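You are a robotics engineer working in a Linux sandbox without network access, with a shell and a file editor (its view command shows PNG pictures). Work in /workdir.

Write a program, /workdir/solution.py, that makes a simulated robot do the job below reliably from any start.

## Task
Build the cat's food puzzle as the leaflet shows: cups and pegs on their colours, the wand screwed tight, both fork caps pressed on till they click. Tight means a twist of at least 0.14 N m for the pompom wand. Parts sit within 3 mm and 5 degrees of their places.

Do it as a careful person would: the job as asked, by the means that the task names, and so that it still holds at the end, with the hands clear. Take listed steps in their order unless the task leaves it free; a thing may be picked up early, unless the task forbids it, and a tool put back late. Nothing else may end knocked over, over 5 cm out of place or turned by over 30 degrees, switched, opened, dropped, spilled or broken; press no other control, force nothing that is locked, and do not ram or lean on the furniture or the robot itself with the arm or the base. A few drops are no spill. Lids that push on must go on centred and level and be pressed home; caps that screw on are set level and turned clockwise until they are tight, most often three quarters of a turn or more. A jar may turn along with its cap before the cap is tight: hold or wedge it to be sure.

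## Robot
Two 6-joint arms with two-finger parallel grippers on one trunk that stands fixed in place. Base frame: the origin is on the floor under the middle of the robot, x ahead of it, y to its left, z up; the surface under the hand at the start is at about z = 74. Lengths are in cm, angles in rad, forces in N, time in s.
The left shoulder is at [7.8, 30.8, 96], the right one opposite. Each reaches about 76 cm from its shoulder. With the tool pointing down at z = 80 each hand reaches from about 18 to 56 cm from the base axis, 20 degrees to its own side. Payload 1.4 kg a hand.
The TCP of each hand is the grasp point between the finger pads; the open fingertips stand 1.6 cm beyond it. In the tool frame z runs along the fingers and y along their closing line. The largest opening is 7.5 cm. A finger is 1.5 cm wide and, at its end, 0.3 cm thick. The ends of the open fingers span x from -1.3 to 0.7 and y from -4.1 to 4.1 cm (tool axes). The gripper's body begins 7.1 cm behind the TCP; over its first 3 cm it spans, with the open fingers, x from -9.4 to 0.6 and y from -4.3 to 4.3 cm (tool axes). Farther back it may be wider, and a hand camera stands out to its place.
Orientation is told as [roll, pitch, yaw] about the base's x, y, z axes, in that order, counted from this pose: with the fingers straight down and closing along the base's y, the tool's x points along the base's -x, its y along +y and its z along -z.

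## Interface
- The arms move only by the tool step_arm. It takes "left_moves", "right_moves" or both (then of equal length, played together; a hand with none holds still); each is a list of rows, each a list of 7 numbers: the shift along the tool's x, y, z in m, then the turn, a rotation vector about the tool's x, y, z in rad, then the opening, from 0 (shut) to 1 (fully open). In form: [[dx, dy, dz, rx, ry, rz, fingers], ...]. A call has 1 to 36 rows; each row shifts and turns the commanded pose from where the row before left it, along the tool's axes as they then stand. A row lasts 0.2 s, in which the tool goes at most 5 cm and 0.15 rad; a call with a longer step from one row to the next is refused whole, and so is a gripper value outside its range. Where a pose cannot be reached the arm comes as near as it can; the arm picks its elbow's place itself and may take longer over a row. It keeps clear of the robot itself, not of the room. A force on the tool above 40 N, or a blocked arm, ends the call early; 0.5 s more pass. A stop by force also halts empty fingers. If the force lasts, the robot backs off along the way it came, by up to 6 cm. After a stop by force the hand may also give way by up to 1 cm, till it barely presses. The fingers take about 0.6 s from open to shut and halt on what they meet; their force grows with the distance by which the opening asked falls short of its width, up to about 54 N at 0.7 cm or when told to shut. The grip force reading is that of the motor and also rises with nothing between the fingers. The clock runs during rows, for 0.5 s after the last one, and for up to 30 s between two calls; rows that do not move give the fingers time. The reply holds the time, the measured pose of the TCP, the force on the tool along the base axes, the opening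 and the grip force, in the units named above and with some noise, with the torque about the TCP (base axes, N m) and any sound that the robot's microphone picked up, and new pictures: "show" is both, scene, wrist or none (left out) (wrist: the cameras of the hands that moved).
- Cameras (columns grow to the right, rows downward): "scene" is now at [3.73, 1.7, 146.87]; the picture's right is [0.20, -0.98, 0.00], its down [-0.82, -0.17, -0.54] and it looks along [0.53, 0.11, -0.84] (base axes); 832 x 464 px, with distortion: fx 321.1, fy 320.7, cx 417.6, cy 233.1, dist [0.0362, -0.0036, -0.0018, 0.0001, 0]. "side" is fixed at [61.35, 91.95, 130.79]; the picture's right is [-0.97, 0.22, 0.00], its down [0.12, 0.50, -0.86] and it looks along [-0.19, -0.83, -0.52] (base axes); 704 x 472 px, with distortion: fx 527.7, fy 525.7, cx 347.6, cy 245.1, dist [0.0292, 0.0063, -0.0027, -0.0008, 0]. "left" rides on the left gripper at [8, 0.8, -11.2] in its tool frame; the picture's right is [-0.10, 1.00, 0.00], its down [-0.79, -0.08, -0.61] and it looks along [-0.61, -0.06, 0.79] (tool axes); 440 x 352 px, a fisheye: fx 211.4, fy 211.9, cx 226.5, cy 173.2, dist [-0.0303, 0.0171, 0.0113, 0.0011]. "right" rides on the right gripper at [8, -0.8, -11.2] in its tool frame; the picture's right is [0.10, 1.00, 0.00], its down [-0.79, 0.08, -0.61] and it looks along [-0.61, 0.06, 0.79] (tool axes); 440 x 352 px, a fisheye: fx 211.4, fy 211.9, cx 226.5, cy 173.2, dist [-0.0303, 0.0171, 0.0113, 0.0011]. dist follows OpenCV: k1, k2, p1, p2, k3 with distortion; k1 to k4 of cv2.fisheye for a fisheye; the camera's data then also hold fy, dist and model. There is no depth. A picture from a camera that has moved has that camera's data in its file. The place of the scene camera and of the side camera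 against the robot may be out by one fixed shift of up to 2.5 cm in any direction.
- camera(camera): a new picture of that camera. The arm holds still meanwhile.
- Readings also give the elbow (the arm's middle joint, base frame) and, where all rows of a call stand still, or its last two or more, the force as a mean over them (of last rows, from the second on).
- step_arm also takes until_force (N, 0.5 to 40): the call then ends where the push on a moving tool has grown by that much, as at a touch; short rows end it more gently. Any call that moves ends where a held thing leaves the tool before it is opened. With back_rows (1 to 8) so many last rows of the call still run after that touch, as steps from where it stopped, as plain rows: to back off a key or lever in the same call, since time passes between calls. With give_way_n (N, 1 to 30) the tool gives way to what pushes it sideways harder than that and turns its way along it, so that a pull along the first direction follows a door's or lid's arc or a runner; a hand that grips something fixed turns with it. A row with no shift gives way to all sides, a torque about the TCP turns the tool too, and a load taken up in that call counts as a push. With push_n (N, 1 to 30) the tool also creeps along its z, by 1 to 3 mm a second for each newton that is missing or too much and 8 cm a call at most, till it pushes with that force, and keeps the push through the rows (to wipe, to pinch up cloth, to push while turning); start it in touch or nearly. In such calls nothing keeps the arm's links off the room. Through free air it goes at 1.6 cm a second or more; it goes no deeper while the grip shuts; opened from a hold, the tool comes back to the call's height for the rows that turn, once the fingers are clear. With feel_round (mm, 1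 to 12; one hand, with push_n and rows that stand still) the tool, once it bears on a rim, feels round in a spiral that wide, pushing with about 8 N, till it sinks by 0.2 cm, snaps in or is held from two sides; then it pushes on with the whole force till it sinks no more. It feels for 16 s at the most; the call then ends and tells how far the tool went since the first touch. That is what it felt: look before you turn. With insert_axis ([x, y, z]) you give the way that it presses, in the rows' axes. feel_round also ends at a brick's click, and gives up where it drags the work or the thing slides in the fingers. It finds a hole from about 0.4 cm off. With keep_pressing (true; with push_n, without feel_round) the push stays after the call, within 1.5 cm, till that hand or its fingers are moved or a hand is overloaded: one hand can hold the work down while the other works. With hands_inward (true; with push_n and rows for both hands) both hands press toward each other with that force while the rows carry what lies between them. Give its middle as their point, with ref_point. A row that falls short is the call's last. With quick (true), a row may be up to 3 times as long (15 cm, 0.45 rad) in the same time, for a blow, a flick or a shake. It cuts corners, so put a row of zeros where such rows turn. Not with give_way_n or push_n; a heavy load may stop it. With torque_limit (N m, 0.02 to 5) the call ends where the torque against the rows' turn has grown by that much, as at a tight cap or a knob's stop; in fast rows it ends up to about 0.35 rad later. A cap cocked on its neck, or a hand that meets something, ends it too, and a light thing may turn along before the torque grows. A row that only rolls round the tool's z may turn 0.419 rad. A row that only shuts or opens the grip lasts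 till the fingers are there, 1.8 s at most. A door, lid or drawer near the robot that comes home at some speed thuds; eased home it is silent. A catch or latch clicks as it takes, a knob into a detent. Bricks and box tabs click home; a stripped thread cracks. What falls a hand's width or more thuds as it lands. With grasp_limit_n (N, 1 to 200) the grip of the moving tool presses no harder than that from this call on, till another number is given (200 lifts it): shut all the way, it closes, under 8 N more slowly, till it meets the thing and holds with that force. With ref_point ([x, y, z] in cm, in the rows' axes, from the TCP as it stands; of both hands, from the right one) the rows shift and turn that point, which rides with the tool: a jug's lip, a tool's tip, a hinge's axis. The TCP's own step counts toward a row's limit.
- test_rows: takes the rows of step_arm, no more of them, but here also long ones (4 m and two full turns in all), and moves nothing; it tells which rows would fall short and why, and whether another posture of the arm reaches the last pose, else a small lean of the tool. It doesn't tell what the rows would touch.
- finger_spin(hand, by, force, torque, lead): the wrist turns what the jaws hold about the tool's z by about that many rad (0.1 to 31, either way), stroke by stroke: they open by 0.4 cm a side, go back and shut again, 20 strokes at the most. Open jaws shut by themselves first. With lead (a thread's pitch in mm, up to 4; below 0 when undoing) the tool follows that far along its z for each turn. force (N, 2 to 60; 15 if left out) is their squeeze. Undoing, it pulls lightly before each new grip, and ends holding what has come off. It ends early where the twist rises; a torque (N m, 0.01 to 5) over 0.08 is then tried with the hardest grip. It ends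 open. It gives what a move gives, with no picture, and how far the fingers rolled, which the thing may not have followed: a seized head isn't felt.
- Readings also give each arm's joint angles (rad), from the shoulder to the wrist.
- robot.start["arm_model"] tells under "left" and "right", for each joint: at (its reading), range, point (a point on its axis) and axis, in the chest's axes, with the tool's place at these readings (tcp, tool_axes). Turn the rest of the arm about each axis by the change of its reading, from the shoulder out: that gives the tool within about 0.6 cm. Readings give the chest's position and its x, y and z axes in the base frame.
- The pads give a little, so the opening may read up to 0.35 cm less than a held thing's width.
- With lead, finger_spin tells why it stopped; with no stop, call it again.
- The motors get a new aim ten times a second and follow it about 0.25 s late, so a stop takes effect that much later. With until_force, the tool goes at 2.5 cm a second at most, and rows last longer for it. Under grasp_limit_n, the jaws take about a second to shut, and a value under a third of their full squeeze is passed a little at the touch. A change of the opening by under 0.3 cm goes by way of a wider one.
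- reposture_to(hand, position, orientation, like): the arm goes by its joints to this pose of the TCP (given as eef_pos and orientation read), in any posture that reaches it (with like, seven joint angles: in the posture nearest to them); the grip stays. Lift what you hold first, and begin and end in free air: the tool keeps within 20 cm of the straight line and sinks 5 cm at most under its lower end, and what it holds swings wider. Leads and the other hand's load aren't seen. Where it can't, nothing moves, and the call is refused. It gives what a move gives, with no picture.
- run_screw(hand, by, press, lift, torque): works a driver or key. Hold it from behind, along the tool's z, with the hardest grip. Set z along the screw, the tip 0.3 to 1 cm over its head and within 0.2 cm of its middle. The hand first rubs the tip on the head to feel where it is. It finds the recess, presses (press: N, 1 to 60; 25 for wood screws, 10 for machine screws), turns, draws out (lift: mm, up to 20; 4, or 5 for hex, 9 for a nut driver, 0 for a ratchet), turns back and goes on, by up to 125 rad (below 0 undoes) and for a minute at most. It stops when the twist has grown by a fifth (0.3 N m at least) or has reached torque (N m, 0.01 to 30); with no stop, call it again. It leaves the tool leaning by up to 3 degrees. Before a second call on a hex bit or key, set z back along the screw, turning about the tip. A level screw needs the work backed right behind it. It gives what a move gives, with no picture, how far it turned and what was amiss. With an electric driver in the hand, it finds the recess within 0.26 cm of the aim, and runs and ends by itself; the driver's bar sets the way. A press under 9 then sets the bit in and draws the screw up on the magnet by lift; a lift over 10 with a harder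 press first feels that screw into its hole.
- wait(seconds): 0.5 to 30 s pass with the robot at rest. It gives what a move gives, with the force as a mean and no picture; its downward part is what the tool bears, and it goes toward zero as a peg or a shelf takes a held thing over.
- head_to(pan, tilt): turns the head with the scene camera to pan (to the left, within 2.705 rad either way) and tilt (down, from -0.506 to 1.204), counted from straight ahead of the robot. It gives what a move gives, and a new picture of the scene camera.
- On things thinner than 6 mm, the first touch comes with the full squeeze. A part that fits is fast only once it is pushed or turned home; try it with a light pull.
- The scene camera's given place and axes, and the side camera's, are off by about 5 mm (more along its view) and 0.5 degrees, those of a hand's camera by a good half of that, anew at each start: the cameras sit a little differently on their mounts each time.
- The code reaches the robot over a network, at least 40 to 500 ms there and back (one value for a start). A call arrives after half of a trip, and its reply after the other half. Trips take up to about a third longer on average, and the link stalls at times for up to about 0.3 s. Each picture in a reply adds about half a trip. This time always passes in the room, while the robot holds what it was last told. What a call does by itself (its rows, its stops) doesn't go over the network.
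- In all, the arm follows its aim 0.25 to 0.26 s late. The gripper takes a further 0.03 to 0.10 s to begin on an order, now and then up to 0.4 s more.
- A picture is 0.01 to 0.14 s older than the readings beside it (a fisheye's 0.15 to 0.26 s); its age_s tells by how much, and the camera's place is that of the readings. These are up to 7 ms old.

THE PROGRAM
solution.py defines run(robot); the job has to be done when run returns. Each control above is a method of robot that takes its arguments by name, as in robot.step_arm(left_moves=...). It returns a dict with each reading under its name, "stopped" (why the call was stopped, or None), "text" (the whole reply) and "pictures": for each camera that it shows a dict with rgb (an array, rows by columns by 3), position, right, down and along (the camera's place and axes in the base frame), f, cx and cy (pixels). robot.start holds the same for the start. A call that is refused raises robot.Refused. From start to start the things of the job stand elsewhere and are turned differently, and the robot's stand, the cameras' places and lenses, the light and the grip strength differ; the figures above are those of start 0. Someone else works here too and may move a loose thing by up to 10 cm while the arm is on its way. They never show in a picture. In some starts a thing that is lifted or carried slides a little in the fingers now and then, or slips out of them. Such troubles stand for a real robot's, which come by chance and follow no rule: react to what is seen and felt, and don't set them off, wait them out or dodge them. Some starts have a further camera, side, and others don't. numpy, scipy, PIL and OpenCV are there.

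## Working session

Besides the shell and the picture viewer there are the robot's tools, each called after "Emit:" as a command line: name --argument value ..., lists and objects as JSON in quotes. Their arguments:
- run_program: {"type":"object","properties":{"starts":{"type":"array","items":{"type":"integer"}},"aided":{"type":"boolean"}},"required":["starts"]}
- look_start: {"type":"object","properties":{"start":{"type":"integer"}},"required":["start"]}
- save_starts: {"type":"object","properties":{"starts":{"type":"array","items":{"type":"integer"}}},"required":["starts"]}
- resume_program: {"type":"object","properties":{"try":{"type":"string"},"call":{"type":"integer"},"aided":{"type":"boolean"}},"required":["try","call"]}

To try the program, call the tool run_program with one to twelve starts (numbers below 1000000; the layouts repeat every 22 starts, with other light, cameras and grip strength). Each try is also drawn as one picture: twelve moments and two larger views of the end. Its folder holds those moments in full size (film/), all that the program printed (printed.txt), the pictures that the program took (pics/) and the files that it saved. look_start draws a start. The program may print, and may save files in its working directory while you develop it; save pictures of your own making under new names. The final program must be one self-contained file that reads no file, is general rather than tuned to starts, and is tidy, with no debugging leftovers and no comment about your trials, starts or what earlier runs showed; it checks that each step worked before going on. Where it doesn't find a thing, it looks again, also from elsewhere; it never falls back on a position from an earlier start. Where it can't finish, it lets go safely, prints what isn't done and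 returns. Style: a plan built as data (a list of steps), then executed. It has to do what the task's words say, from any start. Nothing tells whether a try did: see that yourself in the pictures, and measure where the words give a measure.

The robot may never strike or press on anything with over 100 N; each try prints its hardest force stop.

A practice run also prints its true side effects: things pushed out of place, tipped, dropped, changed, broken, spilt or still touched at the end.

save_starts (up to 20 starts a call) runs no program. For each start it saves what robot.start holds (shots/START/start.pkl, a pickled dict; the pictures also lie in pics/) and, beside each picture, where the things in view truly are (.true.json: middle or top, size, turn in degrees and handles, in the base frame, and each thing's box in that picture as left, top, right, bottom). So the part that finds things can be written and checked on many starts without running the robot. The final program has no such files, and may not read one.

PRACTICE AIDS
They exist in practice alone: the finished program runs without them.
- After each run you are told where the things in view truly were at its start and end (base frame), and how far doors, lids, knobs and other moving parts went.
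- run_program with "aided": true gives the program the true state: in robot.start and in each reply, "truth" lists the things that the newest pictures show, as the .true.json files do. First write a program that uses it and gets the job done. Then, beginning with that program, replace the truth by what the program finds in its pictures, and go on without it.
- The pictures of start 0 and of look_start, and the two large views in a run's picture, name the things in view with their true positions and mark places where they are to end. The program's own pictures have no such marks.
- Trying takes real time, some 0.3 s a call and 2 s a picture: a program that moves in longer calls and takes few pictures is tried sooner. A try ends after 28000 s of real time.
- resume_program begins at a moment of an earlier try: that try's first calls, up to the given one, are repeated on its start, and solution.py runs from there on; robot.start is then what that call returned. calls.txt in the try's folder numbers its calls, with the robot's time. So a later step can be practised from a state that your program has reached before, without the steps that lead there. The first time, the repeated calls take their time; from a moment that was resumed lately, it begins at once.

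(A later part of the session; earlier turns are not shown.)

```bash
cd /workdir; cat src/i_skills.py
```

```text
# ----------------------------------------------------------------------------- taking and putting


def headroom(part, tool):
    """How far the hand must withdraw from a grasp for the fingertips to be well above the part."""
    return max(2.0, (apply(part.T, part.shape.corners) - tool[:3, 3]).dot(way_out(tool)).max() + 1.7) + 1.0


def on_stud(world, kind, T):
    """Whether this is the wand, standing on its stud. It may then be fast, and must not be lifted."""
    return kind == "wand" and upright(T) and norm(T[:3, 3] - apply(world.board.T, (*STUD, BOARD_TOP))) < 0.8


def spot(world, view, part):
    """Finds a part anew in a picture from just above it."""
    was, turns = part.T, part.kind not in ROUND or not upright(part.T)
    spread = level_freedom(0.7, 0.12 * turns, 0.15) if part.carrier is None else level_freedom(0.05, 0.005 * turns)
    score, T = best_pose([view], part, world.things(), [was], spread, 400, pivot=part.shape.middle)
    if score < (0.35 if part.carrier is None else 0.15):
        score, T = find_standing(view, part, world.things(), was[:3, 3]) if upright(was) else (0, None)
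        if score < 0.65:
            world.lose(part, was)
            raise Trouble(f"the {part.kind} is not where it was")
        part.put(T)
        raise Changed(f"the {part.kind} lies elsewhere")
    part.put(T, part.carrier)
    moved = between(was, T)
    if norm(moved[3:5]) > 1.0 or norm(moved[:3]) > 12 * DEG:
        raise Changed(f"the {part.kind} lies a little otherwise")


def reach_in(arm, T, back):
    """Brings the open fingers round something, starting so far back."""
    arm.move(nudged(arm.target(), between(arm.where(), shifted(T, back))), pace=2.0)
    arm.settle(shifted(T, back), 0.15)
    if arm.move(nudged(arm.target(), between(arm.where(), T)), pace=0.6, until_force=11):
        arm.move(shifted(arm.target(), back), pace=1.0)
        raise Trouble("the fingers met something on their way")
    arm.settle(T, 0.12)


def shut_on(arm, part, grasp, turn, askew=0.13):
    """Shuts the fingers on a part; returns whether they hold it as they should. They may stay wider than the part by askew."""
    arm.move(opening=0, still=1, grasp_limit_n=SQUEEZE.get(part.kind, FULL_SQUEEZE))
    if not max(0.3, grasp.width - grasp.slack) < arm.width < grasp.width + askew:
        arm.move(opening=grasp.width + grasp.play, still=2)
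        return False
    tool = arm.where()
    arm.held, arm.watched, arm.across = part, False, turn[:3, :3] @ grasp.across
    arm.grip = inv(tool) @ gripped(tool, part.T, arm.across)
    arm.show_load()
    return True


def pick(cell, part, leg):
    world, arm, grasp = cell.world, cell.arms[leg.side], leg.grasp
    G = leg.turn @ grasp.G
    cell.shunned.append((arm.side, grasp))
    back = headroom(part, part.T @ G) * way_out(part.T @ G)
    above = shifted(part.T @ G, back)
    above = arm.way_up(above, above[2, 3] + part.middle[2] + 8 - apply(above, LENS)[2])[-1]
    arm.travel(above, opening=grasp.width + grasp.play, look=True)
    views = [arm.look(part.carrier, search=True)]
    spot(world, views[0], part)
    reach_in(arm, part.T @ G, back)
    views.append(arm.look())
    loose = 1.0 if part.carrier is None else 0.25
    fit(views, part, world.things(), level_freedom(0.25, 0.002 if part.kind in ROUND and upright(part.T) else 0.03, 0.12) * loose)
    part.put(part.T, part.carrier)
    arm.settle(part.T @ G, 0.2)
    if not shut_on(arm, part, grasp, leg.turn):
        arm.move(shifted(arm.target(), back), pace=1.0)
        world.lose(part, part.T)
        raise Trouble(f"the fingers did not shut on the {part.kind}")
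    if not on_stud(world, part.kind, arm.load()) and arm.rise(3.2, pace=0.7):
        raise Trouble(f"the {part.kind} did not come free")
    cell.shunned.pop()


def rake(cell, part, leg):
    """Draws a part nearer under the light pressure of the shut fingers."""
    world, arm = cell.world, cell.arms[leg.side]
    cell.shunned.append((arm.side, leg.grasp))
    arm.travel(raised(part.T @ leg.grasp.G, 4), opening=0, look=True)
    spot(world, arm.look(search=True), part)
    tool = part.T @ leg.grasp.G
    arm.settle(raised(tool, 2.5), 0.2)
    arm.settle(raised(tool, 0.8), 0.2)
    way = [shifted(tool, t * raking(tool)) for t in np.linspace(0, 1, 5)]
    arm.move(*[arm.aim_to_push(T, -2.5 * UP, apply(T, (0, 0, TIP))) for T in way], pace=0.5)
    arm.ease()
    world.lose(part, shifted(part.T, raking(tool)))
    arm.rise(7)


def hand_over(world, giver, seats):
    """Passes the held part to the other hand, which can bring it to one of the seats. Returns that seat."""
    part, taker = giver.held, giver.partner
    meeting = best_meeting(world, part, giver.side, [(0.0, Grasp(inv(giver.grip), giver.width, LET_GO))], seats)[2]
    if meeting is None:
        raise Trouble(f"the {part.kind} can't be handed over")
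    G, grasp, giver.planned = meeting.turn @ meeting.grasp.G, meeting.grasp, giver.grip
    giver.travel(meeting.T @ inv(giver.grip))
    taker.travel(meeting.T @ G @ at(0, 0, -6), opening=grasp.width + grasp.play + 0.6, look=True)
    giver.watched = True
    giver.look_at_load(giver.both_views(None))
    giver.watched = False
    giver.check_grip(12 * DEG)
    reach_in(taker, part.T @ G @ at(0, 0, -3), -2 * (part.T @ G)[:3, 2])
    fit([taker.look()], part, world.things(), np.diag([0.01] * 3 + [0.15] * 3))
    reach_in(taker, part.T @ G, -3 * (part.T @ G)[:3, 2])
    if not shut_on(taker, part, grasp, meeting.turn, 0.7):
        taker.move(taker.target() @ at(0, 0, -6), pace=1.0)
        raise Trouble(f"the other hand did not get hold of the {part.kind}")
    giver.held = None
    giver.move(opening=giver.width + 1.3, still=2)
    giver.move(giver.target() @ at(0, 0, -5), pace=1.0)
    giver.park()
    return meeting.seat


def hover(arm, seat, turn, lead=None):
    """Brings the held part to where it enters its seat, by sight: straight above it, or at the pose lead in the seat's frame.

    The grip is first measured higher up, clear of the seat's edges."""
    def entry():
        return seat.entry(turn) if lead is None else seat.T @ lead @ turn

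    arm.check_grip()
    arm.travel(raised(entry(), 2.5) @ inv(arm.grip))
    if seat.depth or arm.held.kind in SLENDER:
        arm.ask_to_watch(*[entry()] + [seat.T @ turn] * (lead is not None))
    for first, within in ((True, 0.2), (False, 0.07))[:2 if seat.depth else 1]:
        arm.look_at_load(arm.both_views(seat.carrier, search=first), may_slide=first)
        arm.check_grip()
        if arm.settle(entry(), within) > 0.55:
            raise Trouble(f"the {arm.held.kind} can't be brought over its place")


def let_go(world, arm, seat, turn):
    """Opens the fingers, withdraws them and looks whether the part has stayed."""
    part = arm.held
    arm.ease()
    arm.move(opening=arm.width + LET_GO + 0.1, still=2)
    T = seat.T @ turn
    if seat.carrier is None:
        T = shifted(T, (arm.load() - T)[:3, 3] * (1, 1, 0))
    arm.held = None
    part.put(T, seat.carrier)
    out = headroom(part, arm.where()) * way_out(arm.where())
    if out[2] < 0.98 * norm(out):
        arm.move(shifted(arm.target(), out / 2), pace=1.0)
    arm.rise(out[2], look=True)
    if not still_there(world, arm.both_views(seat.carrier), part):
        world.lose(part, T)
        raise Trouble(f"the {part.kind} did not stay in its place")


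def press_home(arm, home, force):
    """Presses the held part straight down, wherever it stands and turned like home, until it sinks no more."""
    for _ in range(5):
        was = arm.load()
        T = pose(home[:3, :3], was[:3, 3] - 0.3 * UP)
        arm.bear((T, -force * UP, T[:3, 3]))
        if arm.force[2] > 0.7 * force and ((was - arm.load())[2, 3] < 0.15 or (arm.load() - home)[2, 3] < -0.1):
            break


def shed(world, arm):
    """Lays the held part on a free part of the table, however it sits in the fingers. It had best lie with its foot away from the robot."""
    part, here, options = arm.held, arm.where(), []
    attitudes = [rz(-math.atan2(here[1, 1], here[0, 1]) + math.pi / 2) @ here[:3, :3]] + [tool_axes(0, tilt * DEG) for tilt in (0, 20, 40)]
    for (point, free), aside, R in itertools.product(free_spots(world, part), range(-90, 91, 30), attitudes):
        ahead = unit(np.r_[point - arm_base(arm.side)[:2], 0])
        T = pose(rz(math.atan2(ahead[1], ahead[0]) + aside * DEG) @ R, (*point, 90))
        T = raised(T, 0.2 - clearance(arm.balls(T), [], 99))
        load, spare = T @ arm.grip, min(arm.room(T), arm.room(raised(T, 3)))
        if spare > 0.7:
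            options.append((0.06 * norm(point - (38, 0)) + 4 / free + apply(load, part.shape.middle)[2] + 1.5 * load[:3, 2] @ ahead + 2 / spare, T))
    roomy = (T for _, T in sorted(options, key=lambda entry: entry[0]) if clearance(arm.balls(T, spread=2), arm.obstacles(), floor=0) > 1.5)
    T = next(roomy, None)
    if T is None:
        raise Trouble(f"there is nowhere to put the {part.kind}")
    arm.travel(raised(T, 3), pace=2.0)
    arm.move(T, pace=0.6, until_force=8, grasp_limit_n=15)
    arm.show_load()
    arm.held = None
    world.lose(part, part.T)
    arm.move(opening=arm.width + 2, still=3)
    arm.rise(9)


def set_down(arm, seat, turn):
    """Puts the held part on the table."""
    hover(arm, seat, turn)
    press_home(arm, seat.T @ turn, 2.0)


def has_sunk(arm, seat, proud):
    """Whether the readings tell that the held part is past the rim of its seat."""
    return (arm.load() - seat.T)[2, 3] < max(seat.depth - 0.45, proud + 0.15)


def sink_straight(arm, seat, turn, proud):
    """Lowers the held part gently, keeping it over the middle of its seat, until it is down or something bears it."""
    free = arm.lag()[2]
    for _ in range(9):
        miss = between(arm.load(), seat.T @ turn)
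        if -miss[5] < proud + (0.0 if arm.held.kind == "drum" else 0.3) or arm.lag()[2] < free - 0.3:
            break
        step = 0.5 if has_sunk(arm, seat, proud) else 0.27
        arm.move(nudged(arm.target() @ arm.grip, np.r_[0.5 * miss[:5], -step]) @ inv(arm.grip), pace=step)


def rub_in(arm, seat, turn):
    """Rubs the held part lightly to and fro on the rim of its seat, strip by strip, until it sinks."""
    aside, amends = unit(arm.where()[:3, 1] * (1, 1, 0)), np.zeros(3)
    for ahead, wide in ((0, 0.55), (0, -0.7), (0.15, 0.75), (-0.15, -0.8), (0.28, 0.9), (-0.28, -0.9)):
        middle = shifted(seat.T @ turn, ahead * np.cross(aside, UP))
        miss = (middle - arm.load())[:3, 3]
        amends += (0.7 * miss - 0.3 * aside * (miss @ aside)) * (1, 1, 0)
        middle = shifted(middle, amends - (miss[2] + 0.05) * UP)
        way = [nudged(middle, np.r_[DEG * math.sin(phase / 2) * UP, wide * math.sin(phase) * aside]) for phase in np.arange(1, 13) * math.pi / 3]
        arm.bear(*[(T, -2.5 * UP, T[:3, 3]) for T in way], pace=3.0)
        if has_sunk(arm, seat, 0.0):
            break


def feel_in(arm):
    """Lets the robot feel round for the held part's seat."""
    arm.move(still=3, push_n=8, feel_round=4, insert_axis=(-UP @ arm.target()[:3, :3]).tolist())
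    arm.aim, arm.adrift = arm.told, True


def hook_in(arm, seat, turn, hook):
    """Dips a corner of the held part into its seat, draws it snug against the wall there and levels the part."""
    def stage(M, draw, down):
        return seat.T @ M @ turn, seat.T[:3, :3] @ (draw * hook.pull - down * UP), apply(seat.T @ M, hook.corner)

    def at_corner(lean, deeper):
        return hook.at(apply(inv(seat.T) @ arm.load() @ inv(turn), hook.corner) + deeper * (hook.pull - UP), lean)

    hover(arm, seat, turn, hook.poses(seat.depth)[0])
    landed = hook.at(hook.corner - hook.short + (seat.depth - 0.05) * UP)
    arm.bear(stage(landed, 0, 0), stage(raised(landed, -0.1), 0, 2.5))
    arm.bear(stage(hook.poses(seat.depth)[1], 1.8, 2.5))
    for _ in range(3):
        was = arm.load()
        arm.bear(stage(at_corner(1, 0.1), 2.0, 2.5))
        if norm((was - arm.load())[:3, 3]) < 0.12:
            break
    arm.bear(stage(at_corner(0, 0.1), 1.5, 3.0))


def fit_hooks(arm, seat, turn, hooks):
    """Those of the hooks that arm and hand have room for, the roomiest first."""
    things, options = arm.obstacles(), []
    for hook in hooks:
        tools = [seat.T @ M @ turn @ inv(arm.grip) for M in hook.poses(seat.depth)]
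        spare = min(arm.room(T) for T in tools + [raised(tools[0], 3)])
        gap = clearance(np.vstack([arm.balls(T, loaded=False) for T in tools]), things, 1.0)
        if spare > 0.1 and gap > 0.05:
            options.append((min(spare, 2) / 2 + gap, hook))
    return [hook for _, hook in sorted(options, key=lambda entry: -entry[0])]


def sits_home(arm, seat, turn, proud):
    """Whether the held part has reached the bottom of its seat. Where the readings leave doubt, new pictures decide."""
    def within(lowest, highest):
        miss = between(seat.T @ turn, arm.load())
        return lowest < miss[5] - proud < highest and norm(miss[3:5]) < 0.7 and norm(miss[:2]) < 7 * DEG

    if arm.held.kind in FEET and within(-0.5, 0.1):
        return True
    arm.look_at_load(arm.both_views(seat.carrier), may_slide=not within(-0.5, 0.25))
    return within(-0.5, 0.25)


def press_in(arm, seat, turn, proud=0.0):
    """Puts the held part into its seat and presses it home, or to proud above that."""
    kind = arm.held.kind
    for attempt in range(5):
        hover(arm, seat, turn)
        sink_straight(arm, seat, turn, proud)
        if not has_sunk(arm, seat, proud):
            if attempt == 2:
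                feel_in(arm)
            elif kind != "wand":
                rub_in(arm, seat, turn)
        if kind == "wand" or has_sunk(arm, seat, proud + 0.3):
            if kind != "drum" or (arm.load() - seat.T)[2, 3] > 0.1:
                press_home(arm, seat.T @ turn, 6.0 if kind in FEET else 2.5)
            if sits_home(arm, seat, turn, proud):
                return
        arm.ease()
        arm.rise(max(1.0, (seat.entry(turn) - arm.load())[2, 3] + 0.5), pace=0.6)
    raise Trouble(f"the {kind} does not go into its place")


# ----------------------------------------------------------------------------- the wand

TIGHT = 0.24
POMPOM = 11.5
NUT_RESTS = 0.3
WAND_WAY = (at(0, 0, 1.1), at(0, 0, 0, -25 * DEG), at(0, 0, 0, 25 * DEG))


def strokes(arm, foot, tools):
    """The longest clockwise swing round the wand that the arm has room for, given poses of the tool on the pompom."""
    things = [t for t in arm.obstacles() if t.kind != "wand"]
    swings = []
    for tool in tools:
        ends = []
        for sense in (1, -1):
            way = [turned(tool, sense * a * DEG * UP, foot) for a in range(0, 71, 5)]
            ends.append(list(itertools.takewhile(lambda T: arm.room(T) > 0.7 and clearance(arm.balls(T, False, 1.7), things) > 0.7, way)))
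        swings.append(ends[0][:0:-1] + [tool] + ends[1][1:] if ends[0] or len(tools) == 1 else [])
    return max(swings, key=len)


def screw_on(arm, seat, turn):
    """Sets the wand's nut on the stud and turns it stroke by stroke until the twist is high enough."""
    if not on_stud(arm.world, arm.held.kind, arm.load()):
        press_in(arm, seat, turn, NUT_RESTS)
    wand, foot, tool = arm.held, seat.T[:3, 3], arm.where()
    arm.ease()
    arm.partner.park()
    tool = shifted(tool, (foot - apply(arm.load(), (0, 0, POMPOM))) * (1, 1, 0))
    stroke = strokes(arm, foot, [tool])
    stroke = stroke[next(i for i, T in enumerate(stroke) if T is tool):]
    yaw = math.atan2(*(foot - arm_base(arm.side))[1::-1])
    full = strokes(arm, foot, [pose(tool_axes(yaw, t * DEG), foot + (POMPOM + 0.25) * UP) for t in (20, 30, 10, 38, 45, 52)])
    if len(full) < 5:
        full = strokes(arm, foot, [tool])
    arm.held, idle = None, []
    wand.put(seat.T @ turn, seat.carrier)
    for _ in range(70):
        stopped = arm.move(*stroke, still=2, torque_limit=1.3 * TIGHT)
        usual = np.median(idle) if idle else 0.0
        if not stopped and arm.torque[2] - usual < 0.12:
            idle.append(arm.torque[2])
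        elif tighten(arm, foot, usual):
            arm.held, arm.grip = wand, inv(arm.where()) @ seat.T @ turn
            return
        if stopped or norm(arm.lag()) > 0.4:
            arm.ease()
        arm.move(opening=4.4, still=1)
        nearest = min(range(len(full)), key=lambda i: norm(between(arm.target(), full[i])[:3]))
        stroke = full
        if arm.move(*full[nearest::-1]):
            raise Trouble("the hand was stopped at the wand")
        arm.settle(full[0], 0.15)
        arm.move(opening=0, still=1, grasp_limit_n=SQUEEZE["wand"])
        if arm.width < 2.0:
            arm.move(opening=4.4, still=1)
            arm.rise(4)
            arm.world.lose(wand, wand.T)
            raise Trouble("the wand did not stay on its stud")
    arm.move(opening=4.4, still=1)
    raise Trouble("the wand does not get tight")


def tighten(arm, foot, idle):
    """Turns on by small steps while there is room, at last with the hardest grip. Returns whether the twist stayed high."""
    twists, things = [], [t for t in arm.obstacles() if t.kind != "wand"]
    for k in range(16):
        onward = turned(arm.target(), -2 * DEG * UP, foot)
        roomy = arm.room(onward) > 0.3 and clearance(arm.balls(onward), things) > 0.4
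        arm.move(*([onward] if roomy else []), still=3, grasp_limit_n=SQUEEZE["wand"] if k < 8 else FULL_SQUEEZE)
        twists.append(arm.torque[2] - idle)
        if k >= 1 and arm.width > 2.0 and (min(twists[-2:]) > TIGHT or twists[-1] > 1.5 * TIGHT):
            return True
        if k >= 4 and max(twists[-3:]) < 0.08 or k >= 2 and not roomy:
            break
    return False


# ----------------------------------------------------------------------------- the caps

CAP_SINKS = 0.8


def cap_hooks(outward):
    """A cap dips on the side away from the drum."""
    return [Hook.of("cap", (outward, end)) for end in (-1, 1)]


def clip_on(arm, seat, turn):
    """Hooks the cap over the fork, brings both upright and presses until it clicks."""
    for attempt in range(4):
        hooks = fit_hooks(arm, seat, turn, cap_hooks(np.sign(seat.via[0][0, 3])))
        if not hooks:
            break
        arm.heard = ""
        hook_in(arm, seat, turn, hooks[attempt % len(hooks)])
        amends = np.zeros(6)
        for force in (4, 8, 12, 14, 15, 15, 17, 19):
            home = seat.T @ turn
            T = nudged(raised(home, (arm.load() - home)[2, 3] - 0.1), amends)
            arm.bear((T, -force * UP, T[:3, 3]), pace=0.7, look=force > 12)
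            if force > 12:
                arm.look(seat.carrier)
            if "snap" in arm.heard or "click" in arm.heard:
                return
            miss = between(arm.load(), home)
            if force > 12 and miss[5] < -0.45:
                break
            amends += 0.7 * np.clip(miss, -np.repeat((4 * DEG, 0.5), 3), np.repeat((4 * DEG, 0.5), 3)) * (1, 1, 1, 1, 1, 0)
        arm.ease()
        arm.rise(2.5, pace=0.6)
    raise Trouble("the cap does not click on")


# ----------------------------------------------------------------------------- the board

FLEX = 0.9


def drag_board(cell, side, pinch, way):
    """Pinches a wall of one of the board's cup wells and draws the board along a way, bearing some of its weight. The board trails the hand by FLEX."""
    world, arm = cell.world, cell.arms[side]
    arm.travel(raised(world.board.T @ pinch, 3.5), opening=3.6, look=True)
    arm.look(world.board, search=True)
    reach_in(arm, world.board.T @ pinch, 3.5 * UP)
    arm.move(opening=0, still=1, grasp_limit_n=FULL_SQUEEZE)
    tools, done, pull, lift = [T @ pinch for T in way], 0, 7.0, 5.0
    end = tools[-1][:3, 3] + FLEX * unit((tools[-1] - tools[0])[:3, 3])
    for _ in range(24):
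        here = arm.where()[:3, 3]
        done = min(range(len(tools)), key=lambda i: norm(tools[i][:3, 3] - here))
        left = (end - here) * (1, 1, 0)
        if norm(left) < 0.5 or pull > 30 or not 1.3 < arm.width < 2.8:
            break
        step = left * min(1.0, 1.5 / norm(left))
        T = pose(tools[min(done + 1, len(tools) - 1)][:3, :3], np.r_[(here + step)[:2], tools[0][2, 3]])
        if arm.move(arm.aim_to_push(T, pull * unit(left) + lift * UP, T[:3, 3]), pace=0.7):
            break
        lift += 0.7 * np.clip(arm.force[2] + 5.0 - 12 * max(0.0, arm.where()[2, 3] - tools[0][2, 3]), -4, 4)
        pull += 2.0 * np.clip(0.8 - (arm.where()[:3, 3] - here) @ step / (step @ step), -0.5, 1)
    arm.ease()
    arm.move(opening=3.6, still=2)
    world.loosen(world.board, 0.7, 0.08, shifted(way[done], (arm.where() - tools[done])[:3, 3] * (1, 1, 0)))
    arm.rise(5)
    cell.close_view(world.board.middle, world.board)
```

```bash
cd /workdir; sed -n 1,330p src/f_plan.py
```

```text
# ----------------------------------------------------------------------------- grasps and routes

TIP, OPEN, LET_GO, WATCHING = 1.6, 7.5, 0.9, 1.0
LENS, LENS_TILT = np.array([8.0, 0.0, -11.1]), 0.66
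SLENDER = ("wand", "fork", "fence", "short peg", "tall peg")


@functools.cache
def hand_balls(side, width):
    """The hand as balls (x, y, z, radius) in the tool's frame."""
    balls = []
    for z in np.arange(TIP - 0.1, -5.3, -0.5):
        thick = np.interp(-z, (-1.6, 0.5, 2.5, 4.4, 5.3), (0.3, 0.6, 1.3, 2.1, 2.9))
        back = np.interp(-z, (-1.6, 0.5, 2.5, 4.4, 5.3), (-0.6, -2.2, -3.8, -6.2, -7.4))
        r = min(0.3, thick / 4)
        balls += [(x, s * (width / 2 + y), z, r) for x in np.linspace(back + r, 0.65 - r, round(1.8 - 1.3 * back))
                  for y in (r, thick - r) for s in (-1, 1)]
    for z, half in ((-5.8, max(4.3, width / 2 + 3)), (-6.7, max(4.3, width / 2 + 3)), (-7.8, 4.3), (-9.4, 4.3)):
        balls += [(x, y, z, 0.5) for x in np.linspace(-8.9, 0.15, 11) for y in np.linspace(0.5 - half, half - 0.5, 10)
                  if z > -6 or abs(y) > half - 0.6 or abs(x + 4.4) > 4.4]
    balls += [(-4.4, 0, z, 3.5) for z in (-11, -13.5, -16, -19)] + [(x, 0, -19.5, 4.0) for x in (-7.5, -10)]
    balls += [(x, 0.1 * x * SIDE[side], -12.5, 1.1) for x in (0, 1.7, 3.4, 5.1, 6.5)]
    camera = pose(ry(-LENS_TILT), (8.8, 0.8 * SIDE[side], -12.2))
    balls += [(*apply(camera, corner), 0.75) for corner in itertools.product((-0.7, 0.7), repeat=3)]
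    return np.array(balls, float)


def placed(balls, T):
    return np.c_[apply(T, balls[:, :3]), balls[:, 3]]


def least_gaps(balls, poses, things, floor=TABLE):
    """For each of many poses, the least gap that some balls have there."""
    if not len(poses):
        return np.zeros(0)
    middles = balls[:, :3] @ poses[:, :3, :3].transpose(0, 2, 1) + poses[:, None, :3, 3]
    return gaps(np.c_[middles.reshape(-1, 3), np.tile(balls[:, 3], len(poses))], things, floor=floor).reshape(len(poses), -1).min(1)


def arm_balls(side, T):
    _, elbow, wrist = forward(side, joints(side, T)[0])
    return np.array([(*(wrist + (elbow - wrist) * t), 4.5) for t in np.linspace(0, 1, 7)])


def gaps(balls, things, most=2.5, floor=TABLE):
    """Each ball's least gap to the things or the floor."""
    least = np.minimum(most, balls[:, 2] - balls[:, 3] - floor)
    low, high = (balls[:, :3] - balls[:, 3:]).min(0), (balls[:, :3] + balls[:, 3:]).max(0)
    for thing in things:
        middle, within = thing.middle, thing.shape.radius + thing.berth + most
        if norm(middle - np.clip(middle, low, high)) < within:
            near = np.flatnonzero(np.linalg.norm(balls[:, :3] - middle, axis=1) - balls[:, 3] < within)
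            if len(near):
                gap = thing.shape.distance(apply(inv(thing.T), balls[near, :3])) - balls[near, 3] - thing.berth
                least[near] = np.minimum(least[near], gap)
    return least


def clearance(balls, things, most=2.5, floor=TABLE):
    return gaps(balls, things, most, floor).min()


def in_sight(points):
    """Whether points, given in the tool's frame, show well in the hand's camera, beside the fingers when these are nearly shut."""
    rays = unit(points - LENS)
    across, down, ahead = (rays @ ry(-LENS_TILT))[:, [1, 0, 2]].T
    return (abs(across) < 0.9 * ahead) & (abs(down) < 0.65 * ahead) & ((down > 0.2 * ahead) | (abs(across) > 0.42 * ahead - 0.5 * down))


@functools.cache
def watching_poses():
    """Poses of the tool from which its camera has the origin in sight, from all round."""
    poses = []
    for slope, far, aside, tilt, roll in np.random.default_rng(0).uniform((0.3, 14, -1.1, -0.2, -0.6), (1.25, 40, 1.1, 1.5, 0.6), (2200, 5)):
        R = tool_axes(aside, tilt) @ rz(roll)
        T = pose(R, -far * ry(slope)[:, 0] - R @ LENS)
        if in_sight(inv(T)[None, :3, 3])[0]:
            poses.append(T)
    return np.array([at(0, 0, 0, bearing * DEG) @ T for bearing in range(0, 360, 20) for T in poses])


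@dataclass(eq=False)
class Grasp:
    """The tool's pose in a part's frame, the width that it holds, how much wider it opens, and what speaks against it.

    across is the part's direction that the shutting fingers bring into line with theirs. They may end narrower than the width by slack."""
    G: np.ndarray
    width: float
    play: float
    cost: float = 0.0
    across: np.ndarray = None
    slack: float = 0.85


def fan(yaw, point, width, play, cost=0.0, tilts=(-30, -15, 0, 10, 20, 30, 37, 44, 50, 55, 60), back=0.5, spin=0, skew=0):
    """Grasps round one closing line. The point lies between the pads, by back nearer to their ends than the TCP."""
    across = rx(np.clip(spin, -30, 30) * DEG) @ tool_axes(yaw * DEG)[:, 1]
    return [Grasp(pose(rx(spin * DEG) @ tool_axes((yaw + skew) * DEG, t * DEG), point) @ at(0, 0, -back), width, play, cost, across)
            for t in tilts]


def grasps_for(kind):
    """The grasps for a part that stands upright."""
    def at_tips(point, width, play, back):
        return fan(0, point, width, play, 1.2 + 8 * (back - 1.1), (44, 50, 54, 57, 60, 63, 66), back)

    if kind == "wand":
        return fan(0, (0, 0, 11.5), 2.7, 1.8, tilts=(0, 10, 20, 30, 37, 44, 50, 55, 60), back=0.1)
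    if kind == "fork":
        return fan(90, (0, 0, 4.7), 1.0, 1.6, 1.3) + fan(0, (0, 0, 5.4), 3.6, 1.4) + fan(0, (0, 0, 6.6), 3.6, 1.2, 0.6)
    if kind == "fence":
        return [g for y in (0, -2.2, 2.2) for g in fan(90, (0, y, 2.9), 0.6, 1.4, 0.3 * abs(y))]
    if kind == "cup":
        return fan(0, (0, 0, 2.7), 4.1, 1.2) + at_tips((0, 0, 2.6), 4.1, 1.2, 1.1)
    if kind == "lid":
        return fan(0, (0, 0, 2.5), 1.6, 1.5) + at_tips((0, 0, 2.7), 1.6, 1.5, 1.1)
    if kind == "cap":
        askew = [g for skew in (-25, 0, 25) for g in fan(90, (0, -1.1, 1.1), 1.6, 2.4, 2.0, (44, 50, 54), 1.0, skew=skew)]
        return fan(0, (0, 0, 1.7), 4.2, 1.2) + fan(90, (0, 0, 1.4), 1.6, 1.4, 0.3) + askew
    if kind == "drum":
        tilts = (-15, 0, 15, 30, 40, 48, 55)
        level = [g for x in (0, -2.6) for g in fan(0, (x, 0, 0), 4.9, 1.6, 0.3 * abs(x), tilts)]
        return level + [g for x in (0, -2.6) for spin in (-37, -30, 30, 37)
                        for g in fan(0, (x, 0, 0), 4.5, 1.2, 0.3 * abs(x) + 0.1 * abs(spin) - 2.5, tilts, 1.3, spin)]
    z = 3.3 if kind == "short peg" else 5.2
    return fan(0, (0, 0, z), 1.6, 1.4, back=0.2) + [g for back in (1.1, 1.35) for g in at_tips((0, 0, z + 0.6), 1.6, 1.6, back)]


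def rescues_for(kind):
    """The further grasps for a part that has fallen."""
    def sideways(z, width, below, cost=0.5):
        """For a part that lies: the fingertips end so far below its middle."""
        outs = [(s * t, s * (TIP * math.sin(t * DEG) + 0.6 * abs(math.cos(t * DEG)) - below))
                for t in (45, 52, 60, 75, 90, 105, 120, 135) for s in (-1, 1)]
        return [g for t, out in outs for g in fan(0, (-out, 0, z), width, 1.4, cost, (t,), 0)]

    def tipped(grasps, turn):
        M = turned(np.eye(4), np.array(turn) * DEG, SHAPES[kind].middle)
        return [Grasp(M @ g.G, g.width, g.play, g.cost + 0.3, M[:3, :3] @ g.across) for g in grasps]

    if kind == "wand":
        return sideways(4.5, 0.82, 1.0) + sideways(7.5, 0.82, 1.0, 1.0)
    if kind == "fork":
        return sideways(2.0, 3.6, 0.3) + sideways(4.7, 3.6, 0.3) + tipped(sideways(2.0, 1.0, 1.3) + sideways(4.5, 1.0, 1.3), (0, 0, 90))
    if kind == "fence":
        edgewise = [g for z in (-0.6, 2.2, 5.0) for g in sideways(z, 4.0, 0.15)]
        return tipped(edgewise, (90, 0, 0)) + tipped(grasps_for(kind), (0, 180, 0))
    if kind == "cup":
        return sideways(2.2, 4.1, 0.9) + sideways(0.8, 4.1, 0.9) + tipped(grasps_for(kind), (0, 180, 0))
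    if kind == "lid":
        return fan(0, (0, 0, 0.87), 4.5, 1.4, 0.5, range(60, 301, 15), 0.7)
    if kind == "cap":
        flat = fan(0, (0, 0, 1.7), 4.2, 1.2) + fan(90, (0, 0, 1.4), 1.6, 1.4, 0.3)
        return [g for turn in (90, 180, 270) for g in tipped(flat, (0, turn, 0))] + tipped(sideways(0.75, 1.6, 0.0), (0, 0, 90))
    if kind == "drum":
        return []
    height = SHAPES[kind].corners[:, 2].max()
    return sideways(height - 1.2, 1.6, 0.6) + sideways(1.8, 1.6, 0.6) + tipped(fan(0, (0, 0, height - 1.9), 1.6, 1.4), (0, 180, 0))


KINDS = [kind for kind in SHAPES if kind not in ("board", "holder", "leaflet")]
GRASPS = {kind: grasps_for(kind) for kind in KINDS}
RESCUES = {kind: rescues_for(kind) for kind in KINDS}


def way_out(tool):
    """The steepest direction in which open fingers can leave a part without brushing it."""
    return unit(UP - tool[:3, 1] * tool[2, 1])


@dataclass(eq=False)
class Seat:
    """A place for a part: its pose on the carrier (none: in the room) and how far it sinks on its way in.

    via holds the shifts and turns, in the seat's own frame, that the part goes through besides; it comes in at the first."""
    local: np.ndarray
    carrier: Thing = None
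    depth: float = 0.0
    cost: float = 0.0
    via: tuple = ()

    @property
    def T(self):
        return self.local if self.carrier is None else self.carrier.T @ self.local

    def entry(self, turn):
        return self.T @ self.via[0] @ turn if self.via else raised(self.T @ turn, self.depth + 0.35)


FEET = {"fork": (0.5, 1.8), "fence": (0.3, 4.2), "cap": (0.56, 1.87), "cup": 2.05, "lid": 1.75, "short peg": 0.46, "tall peg": 0.46}


@dataclass
class Hook:
    """A way into a seat with one corner of the part's foot ahead, in the seat's frame.

    The part is tilted for that corner to be lowest, lands short of the seat's wall and is drawn along pull."""
    corner: np.ndarray
    tilt: np.ndarray
    pull: np.ndarray
    short: np.ndarray

    @staticmethod
    def of(kind, direction, lean=1.0):
        half, d = np.r_[np.broadcast_to(FEET[kind], 2), 1], np.r_[direction, 0.0]
        pull = -d if kind == "cap" else d
        return Hook(half * d, np.cross(UP, lean * np.minimum(0.22 / half, 11 * DEG) * d), pull, np.minimum(0.7 * half, 0.4) * pull)

    def at(self, corner, lean=1.0):
        """The part's pose with its corner at a point."""
        return shifted(turned(np.eye(4), lean * self.tilt, self.corner), corner - self.corner)

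    def poses(self, depth):
        """The poses before it lands and after it has been drawn."""
        return self.at(self.corner - self.short + (depth + 0.3) * UP), self.at(self.corner + 0.1 * self.pull + (depth - 0.25) * UP)


def symmetries(kind, T):
    """The turns that leave a part at this pose as good as it is."""
    if kind in ROUND:
        return np.array([at(0, 0, 0, k * 10 * DEG) for k in range(36)])
    spins = range(-70, 71, 7) if kind == "drum" and T[2, 3] > TABLE + 6 else (0,)
    return np.array([pose(rz(yaw) @ rx(spin * DEG)) for yaw in (0, math.pi) for spin in spins])


class Choice:
    """The ways in which one hand can hold a part at one seat with given grasps. Obstacles are looked at only on demand."""

    def __init__(self, world, side, kind, seat, grasps, things):
        self.side, self.kind, self.grasps, self.things = side, kind, grasps, things
        self.offsets, self.play = world.errors(side)[:6], LET_GO if seat.depth else OPEN
        self.surface = seat.T[2, 3] + seat.depth if seat.depth else 0.0
        self.variants = seat.T @ symmetries(kind, seat.T)
        self.tools = self.variants[None] @ np.array([g.G for g in grasps])[:, None]
        self.via = [seat.T @ M @ inv(seat.T) for M in seat.via]
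        self.strain = self.strains(np.eye(4))
        self.hindrance = np.full(self.strain.shape, np.nan)

    def strains(self, move, caution=0.0):
        """How awkward each way is for the arm if the seat is first moved like this. With caution, the very end of its reach counts for more."""
        tools = move @ self.tools
        spare = np.min([room(self.side, move @ M @ self.tools, self.offsets) for M in [np.eye(4), at(0, 0, 4.5)] + self.via], 0)
        lean, slant = np.arccos(np.clip(-tools[..., 2, 2], -1, 1)), abs(tools[..., 2, 1])
        askew = joints(self.side, tools)[0][..., 4:] - (math.pi / 2, 0)
        blind = np.maximum(0, self.surface + 4.5 - (tools @ (*LENS, 1))[..., 2])
        strain = 4 * np.exp(-np.maximum(spare, 0) / 1.2) + 0.6 * lean**2 + 0.1 * np.sum(askew**2, -1) + slant + 0.4 * blind
        return np.where((spare > 0.1) & (slant < 0.9), strain + caution * np.exp(-np.maximum(spare, 0) / 0.6), np.inf)

    def bounds(self):
        return (self.strain + np.nan_to_num(self.hindrance, posinf=np.inf)).min(1)

    def best(self, extra=0.0, strain=None):
        """The least cost, given an extra cost for each grasp, with the indices of its grasp and its variant."""
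        strain = (self.strain if strain is None else strain) + np.reshape(extra, (-1, 1))
        while True:
            costs = strain + np.nan_to_num(self.hindrance, posinf=np.inf)
            g, s = np.unravel_index(costs.argmin(), costs.shape)
            if np.isinf(costs[g, s]) or not np.isnan(self.hindrance[g, s]):
                return costs[g, s], g, s
            grasp, tool = self.grasps[g], self.tools[g, s]
            hand = placed(hand_balls(self.side, round(grasp.width + min(grasp.play, self.play), 1)), tool)
            shut = placed(hand_balls(self.side, round(grasp.width, 1)), tool)
            if np.isfinite(self.strain[g, s]):
                hand = np.vstack([hand, arm_balls(self.side, tool)])
            swept = [hand + (*h * way_out(tool), 0) for h in (0, 1.5, 3.5, 6)] + [placed(shut, M) for M in self.via]
            gap = clearance(np.vstack(swept), self.things, 1.2)
            self.hindrance[g, s] = 3 * math.exp(-gap / 0.3) if gap > 0.08 else np.inf

    def ranked(self, extra):
        """The cost and the indices of each grasp's best way, the cheapest first."""
        extra = np.array(extra, float)
        while np.isfinite((found := self.best(extra))[0]):
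            yield found
            extra[found[1]] = np.inf

    def variant(self, g):
        return self.variants[self.best(np.where(np.arange(len(self.grasps)) == g, 0, np.inf))[2]]


def is_free(world, seat, part):
    """Whether a part has room at a seat."""
    corners = apply(seat.T, part.shape.corners)
    others = [p for p in world.parts if p is not part and p.T is not None]
    loose = [p for p in others if p.carrier is None and not upright(p.T)]
    return all(norm((p.T - seat.T)[:3, 3]) > 1.0 for p in others) and clearance(np.c_[corners, np.zeros(len(corners))], loose, floor=0) > 0


def free_spots(world, part):
    """Free places on the table, well apart, each with the room that is left round a part there."""
    spots = np.array([(x, y, TABLE + 1) for x in range(27, 62, 3) for y in range(-42, 52, 3)], float)
    rooms = np.min([t.shape.distance(apply(inv(t.T), spots)) for t in world.things(without=[part])], 0) - min(part.shape.radius, 5.5)
    taken = []
    for i in np.argsort(abs(spots[:, 1]) - 5 * np.minimum(rooms, 4)):
        if rooms[i] > 1.5 and all(norm(spots[i, :2] - p) > 8 for p, _ in taken) and len(taken) < 16:
            taken.append((spots[i, :2], rooms[i]))
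    return taken


def resting_places(world, part):
    """Where a part can be put down on its way: free holes and slots, and free parts of the table."""
    seats = [Seat(T, world.holder, HOLDER_TOP - T[2, 3], 1.0) for T in HOLDER_PLACES.get(part.kind.replace("short", "tall"), ())]
    if "peg" in part.kind:
        seats += [Seat(at(*p, SUNK), world.board, 1.2, 1.0) for holes in PEG_HOLES.values() for p in holes]
    if part.kind in ("fork", "fence"):
        seats += [Seat(at(*p, SUNK), world.board, 1.2, 1.0) for p in (FORK_SLOTS if part.kind == "fork" else FENCE_SLOTS)]
    topples, yaws = part.kind in SLENDER, (0,) if part.kind in ROUND else range(0, 180, 30)
    return [seat for seat in seats if is_free(world, seat, part)] + [
        Seat(standing(part.kind, *spot, yaw * DEG), cost=1.0 + 4 * topples + 3 / free) for spot, free in free_spots(world, part) for yaw in yaws]


@functools.cache
def meeting_poses(side):
    """Poses in which a hand may hold out a part for the other."""
    samples = np.random.default_rng(0).uniform((28, -10, 87, -0.6, 0, -2), (48, 10, 100, 2.0, 1.9, 2), (2500, 6))
    poses = np.array([pose(tool_axes(-SIDE[side] * yaw, tilt) @ rz(roll), (x, y, z)) for x, y, z, yaw, tilt, roll in samples])
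    return poses[np.minimum(room(side, poses, np.zeros(6)), room(side, poses @ at(0, 0, -5), np.zeros(6))) > 3]


@dataclass
class Meeting:
    """A hand-over: the part's pose, the grasp of the hand that takes it with the turn that it refers to, and where the part goes next."""
    T: np.ndarray
    grasp: Grasp
    turn: np.ndarray
    seat: Seat


def place_to_meet(world, part, side, hold, tool, width):
    """Where one hand can hold out a part for the other to take it with the tool at this pose on it: the cost and the part's pose."""
    other, things = OTHER[side], world.obstacles(without=[part])
```

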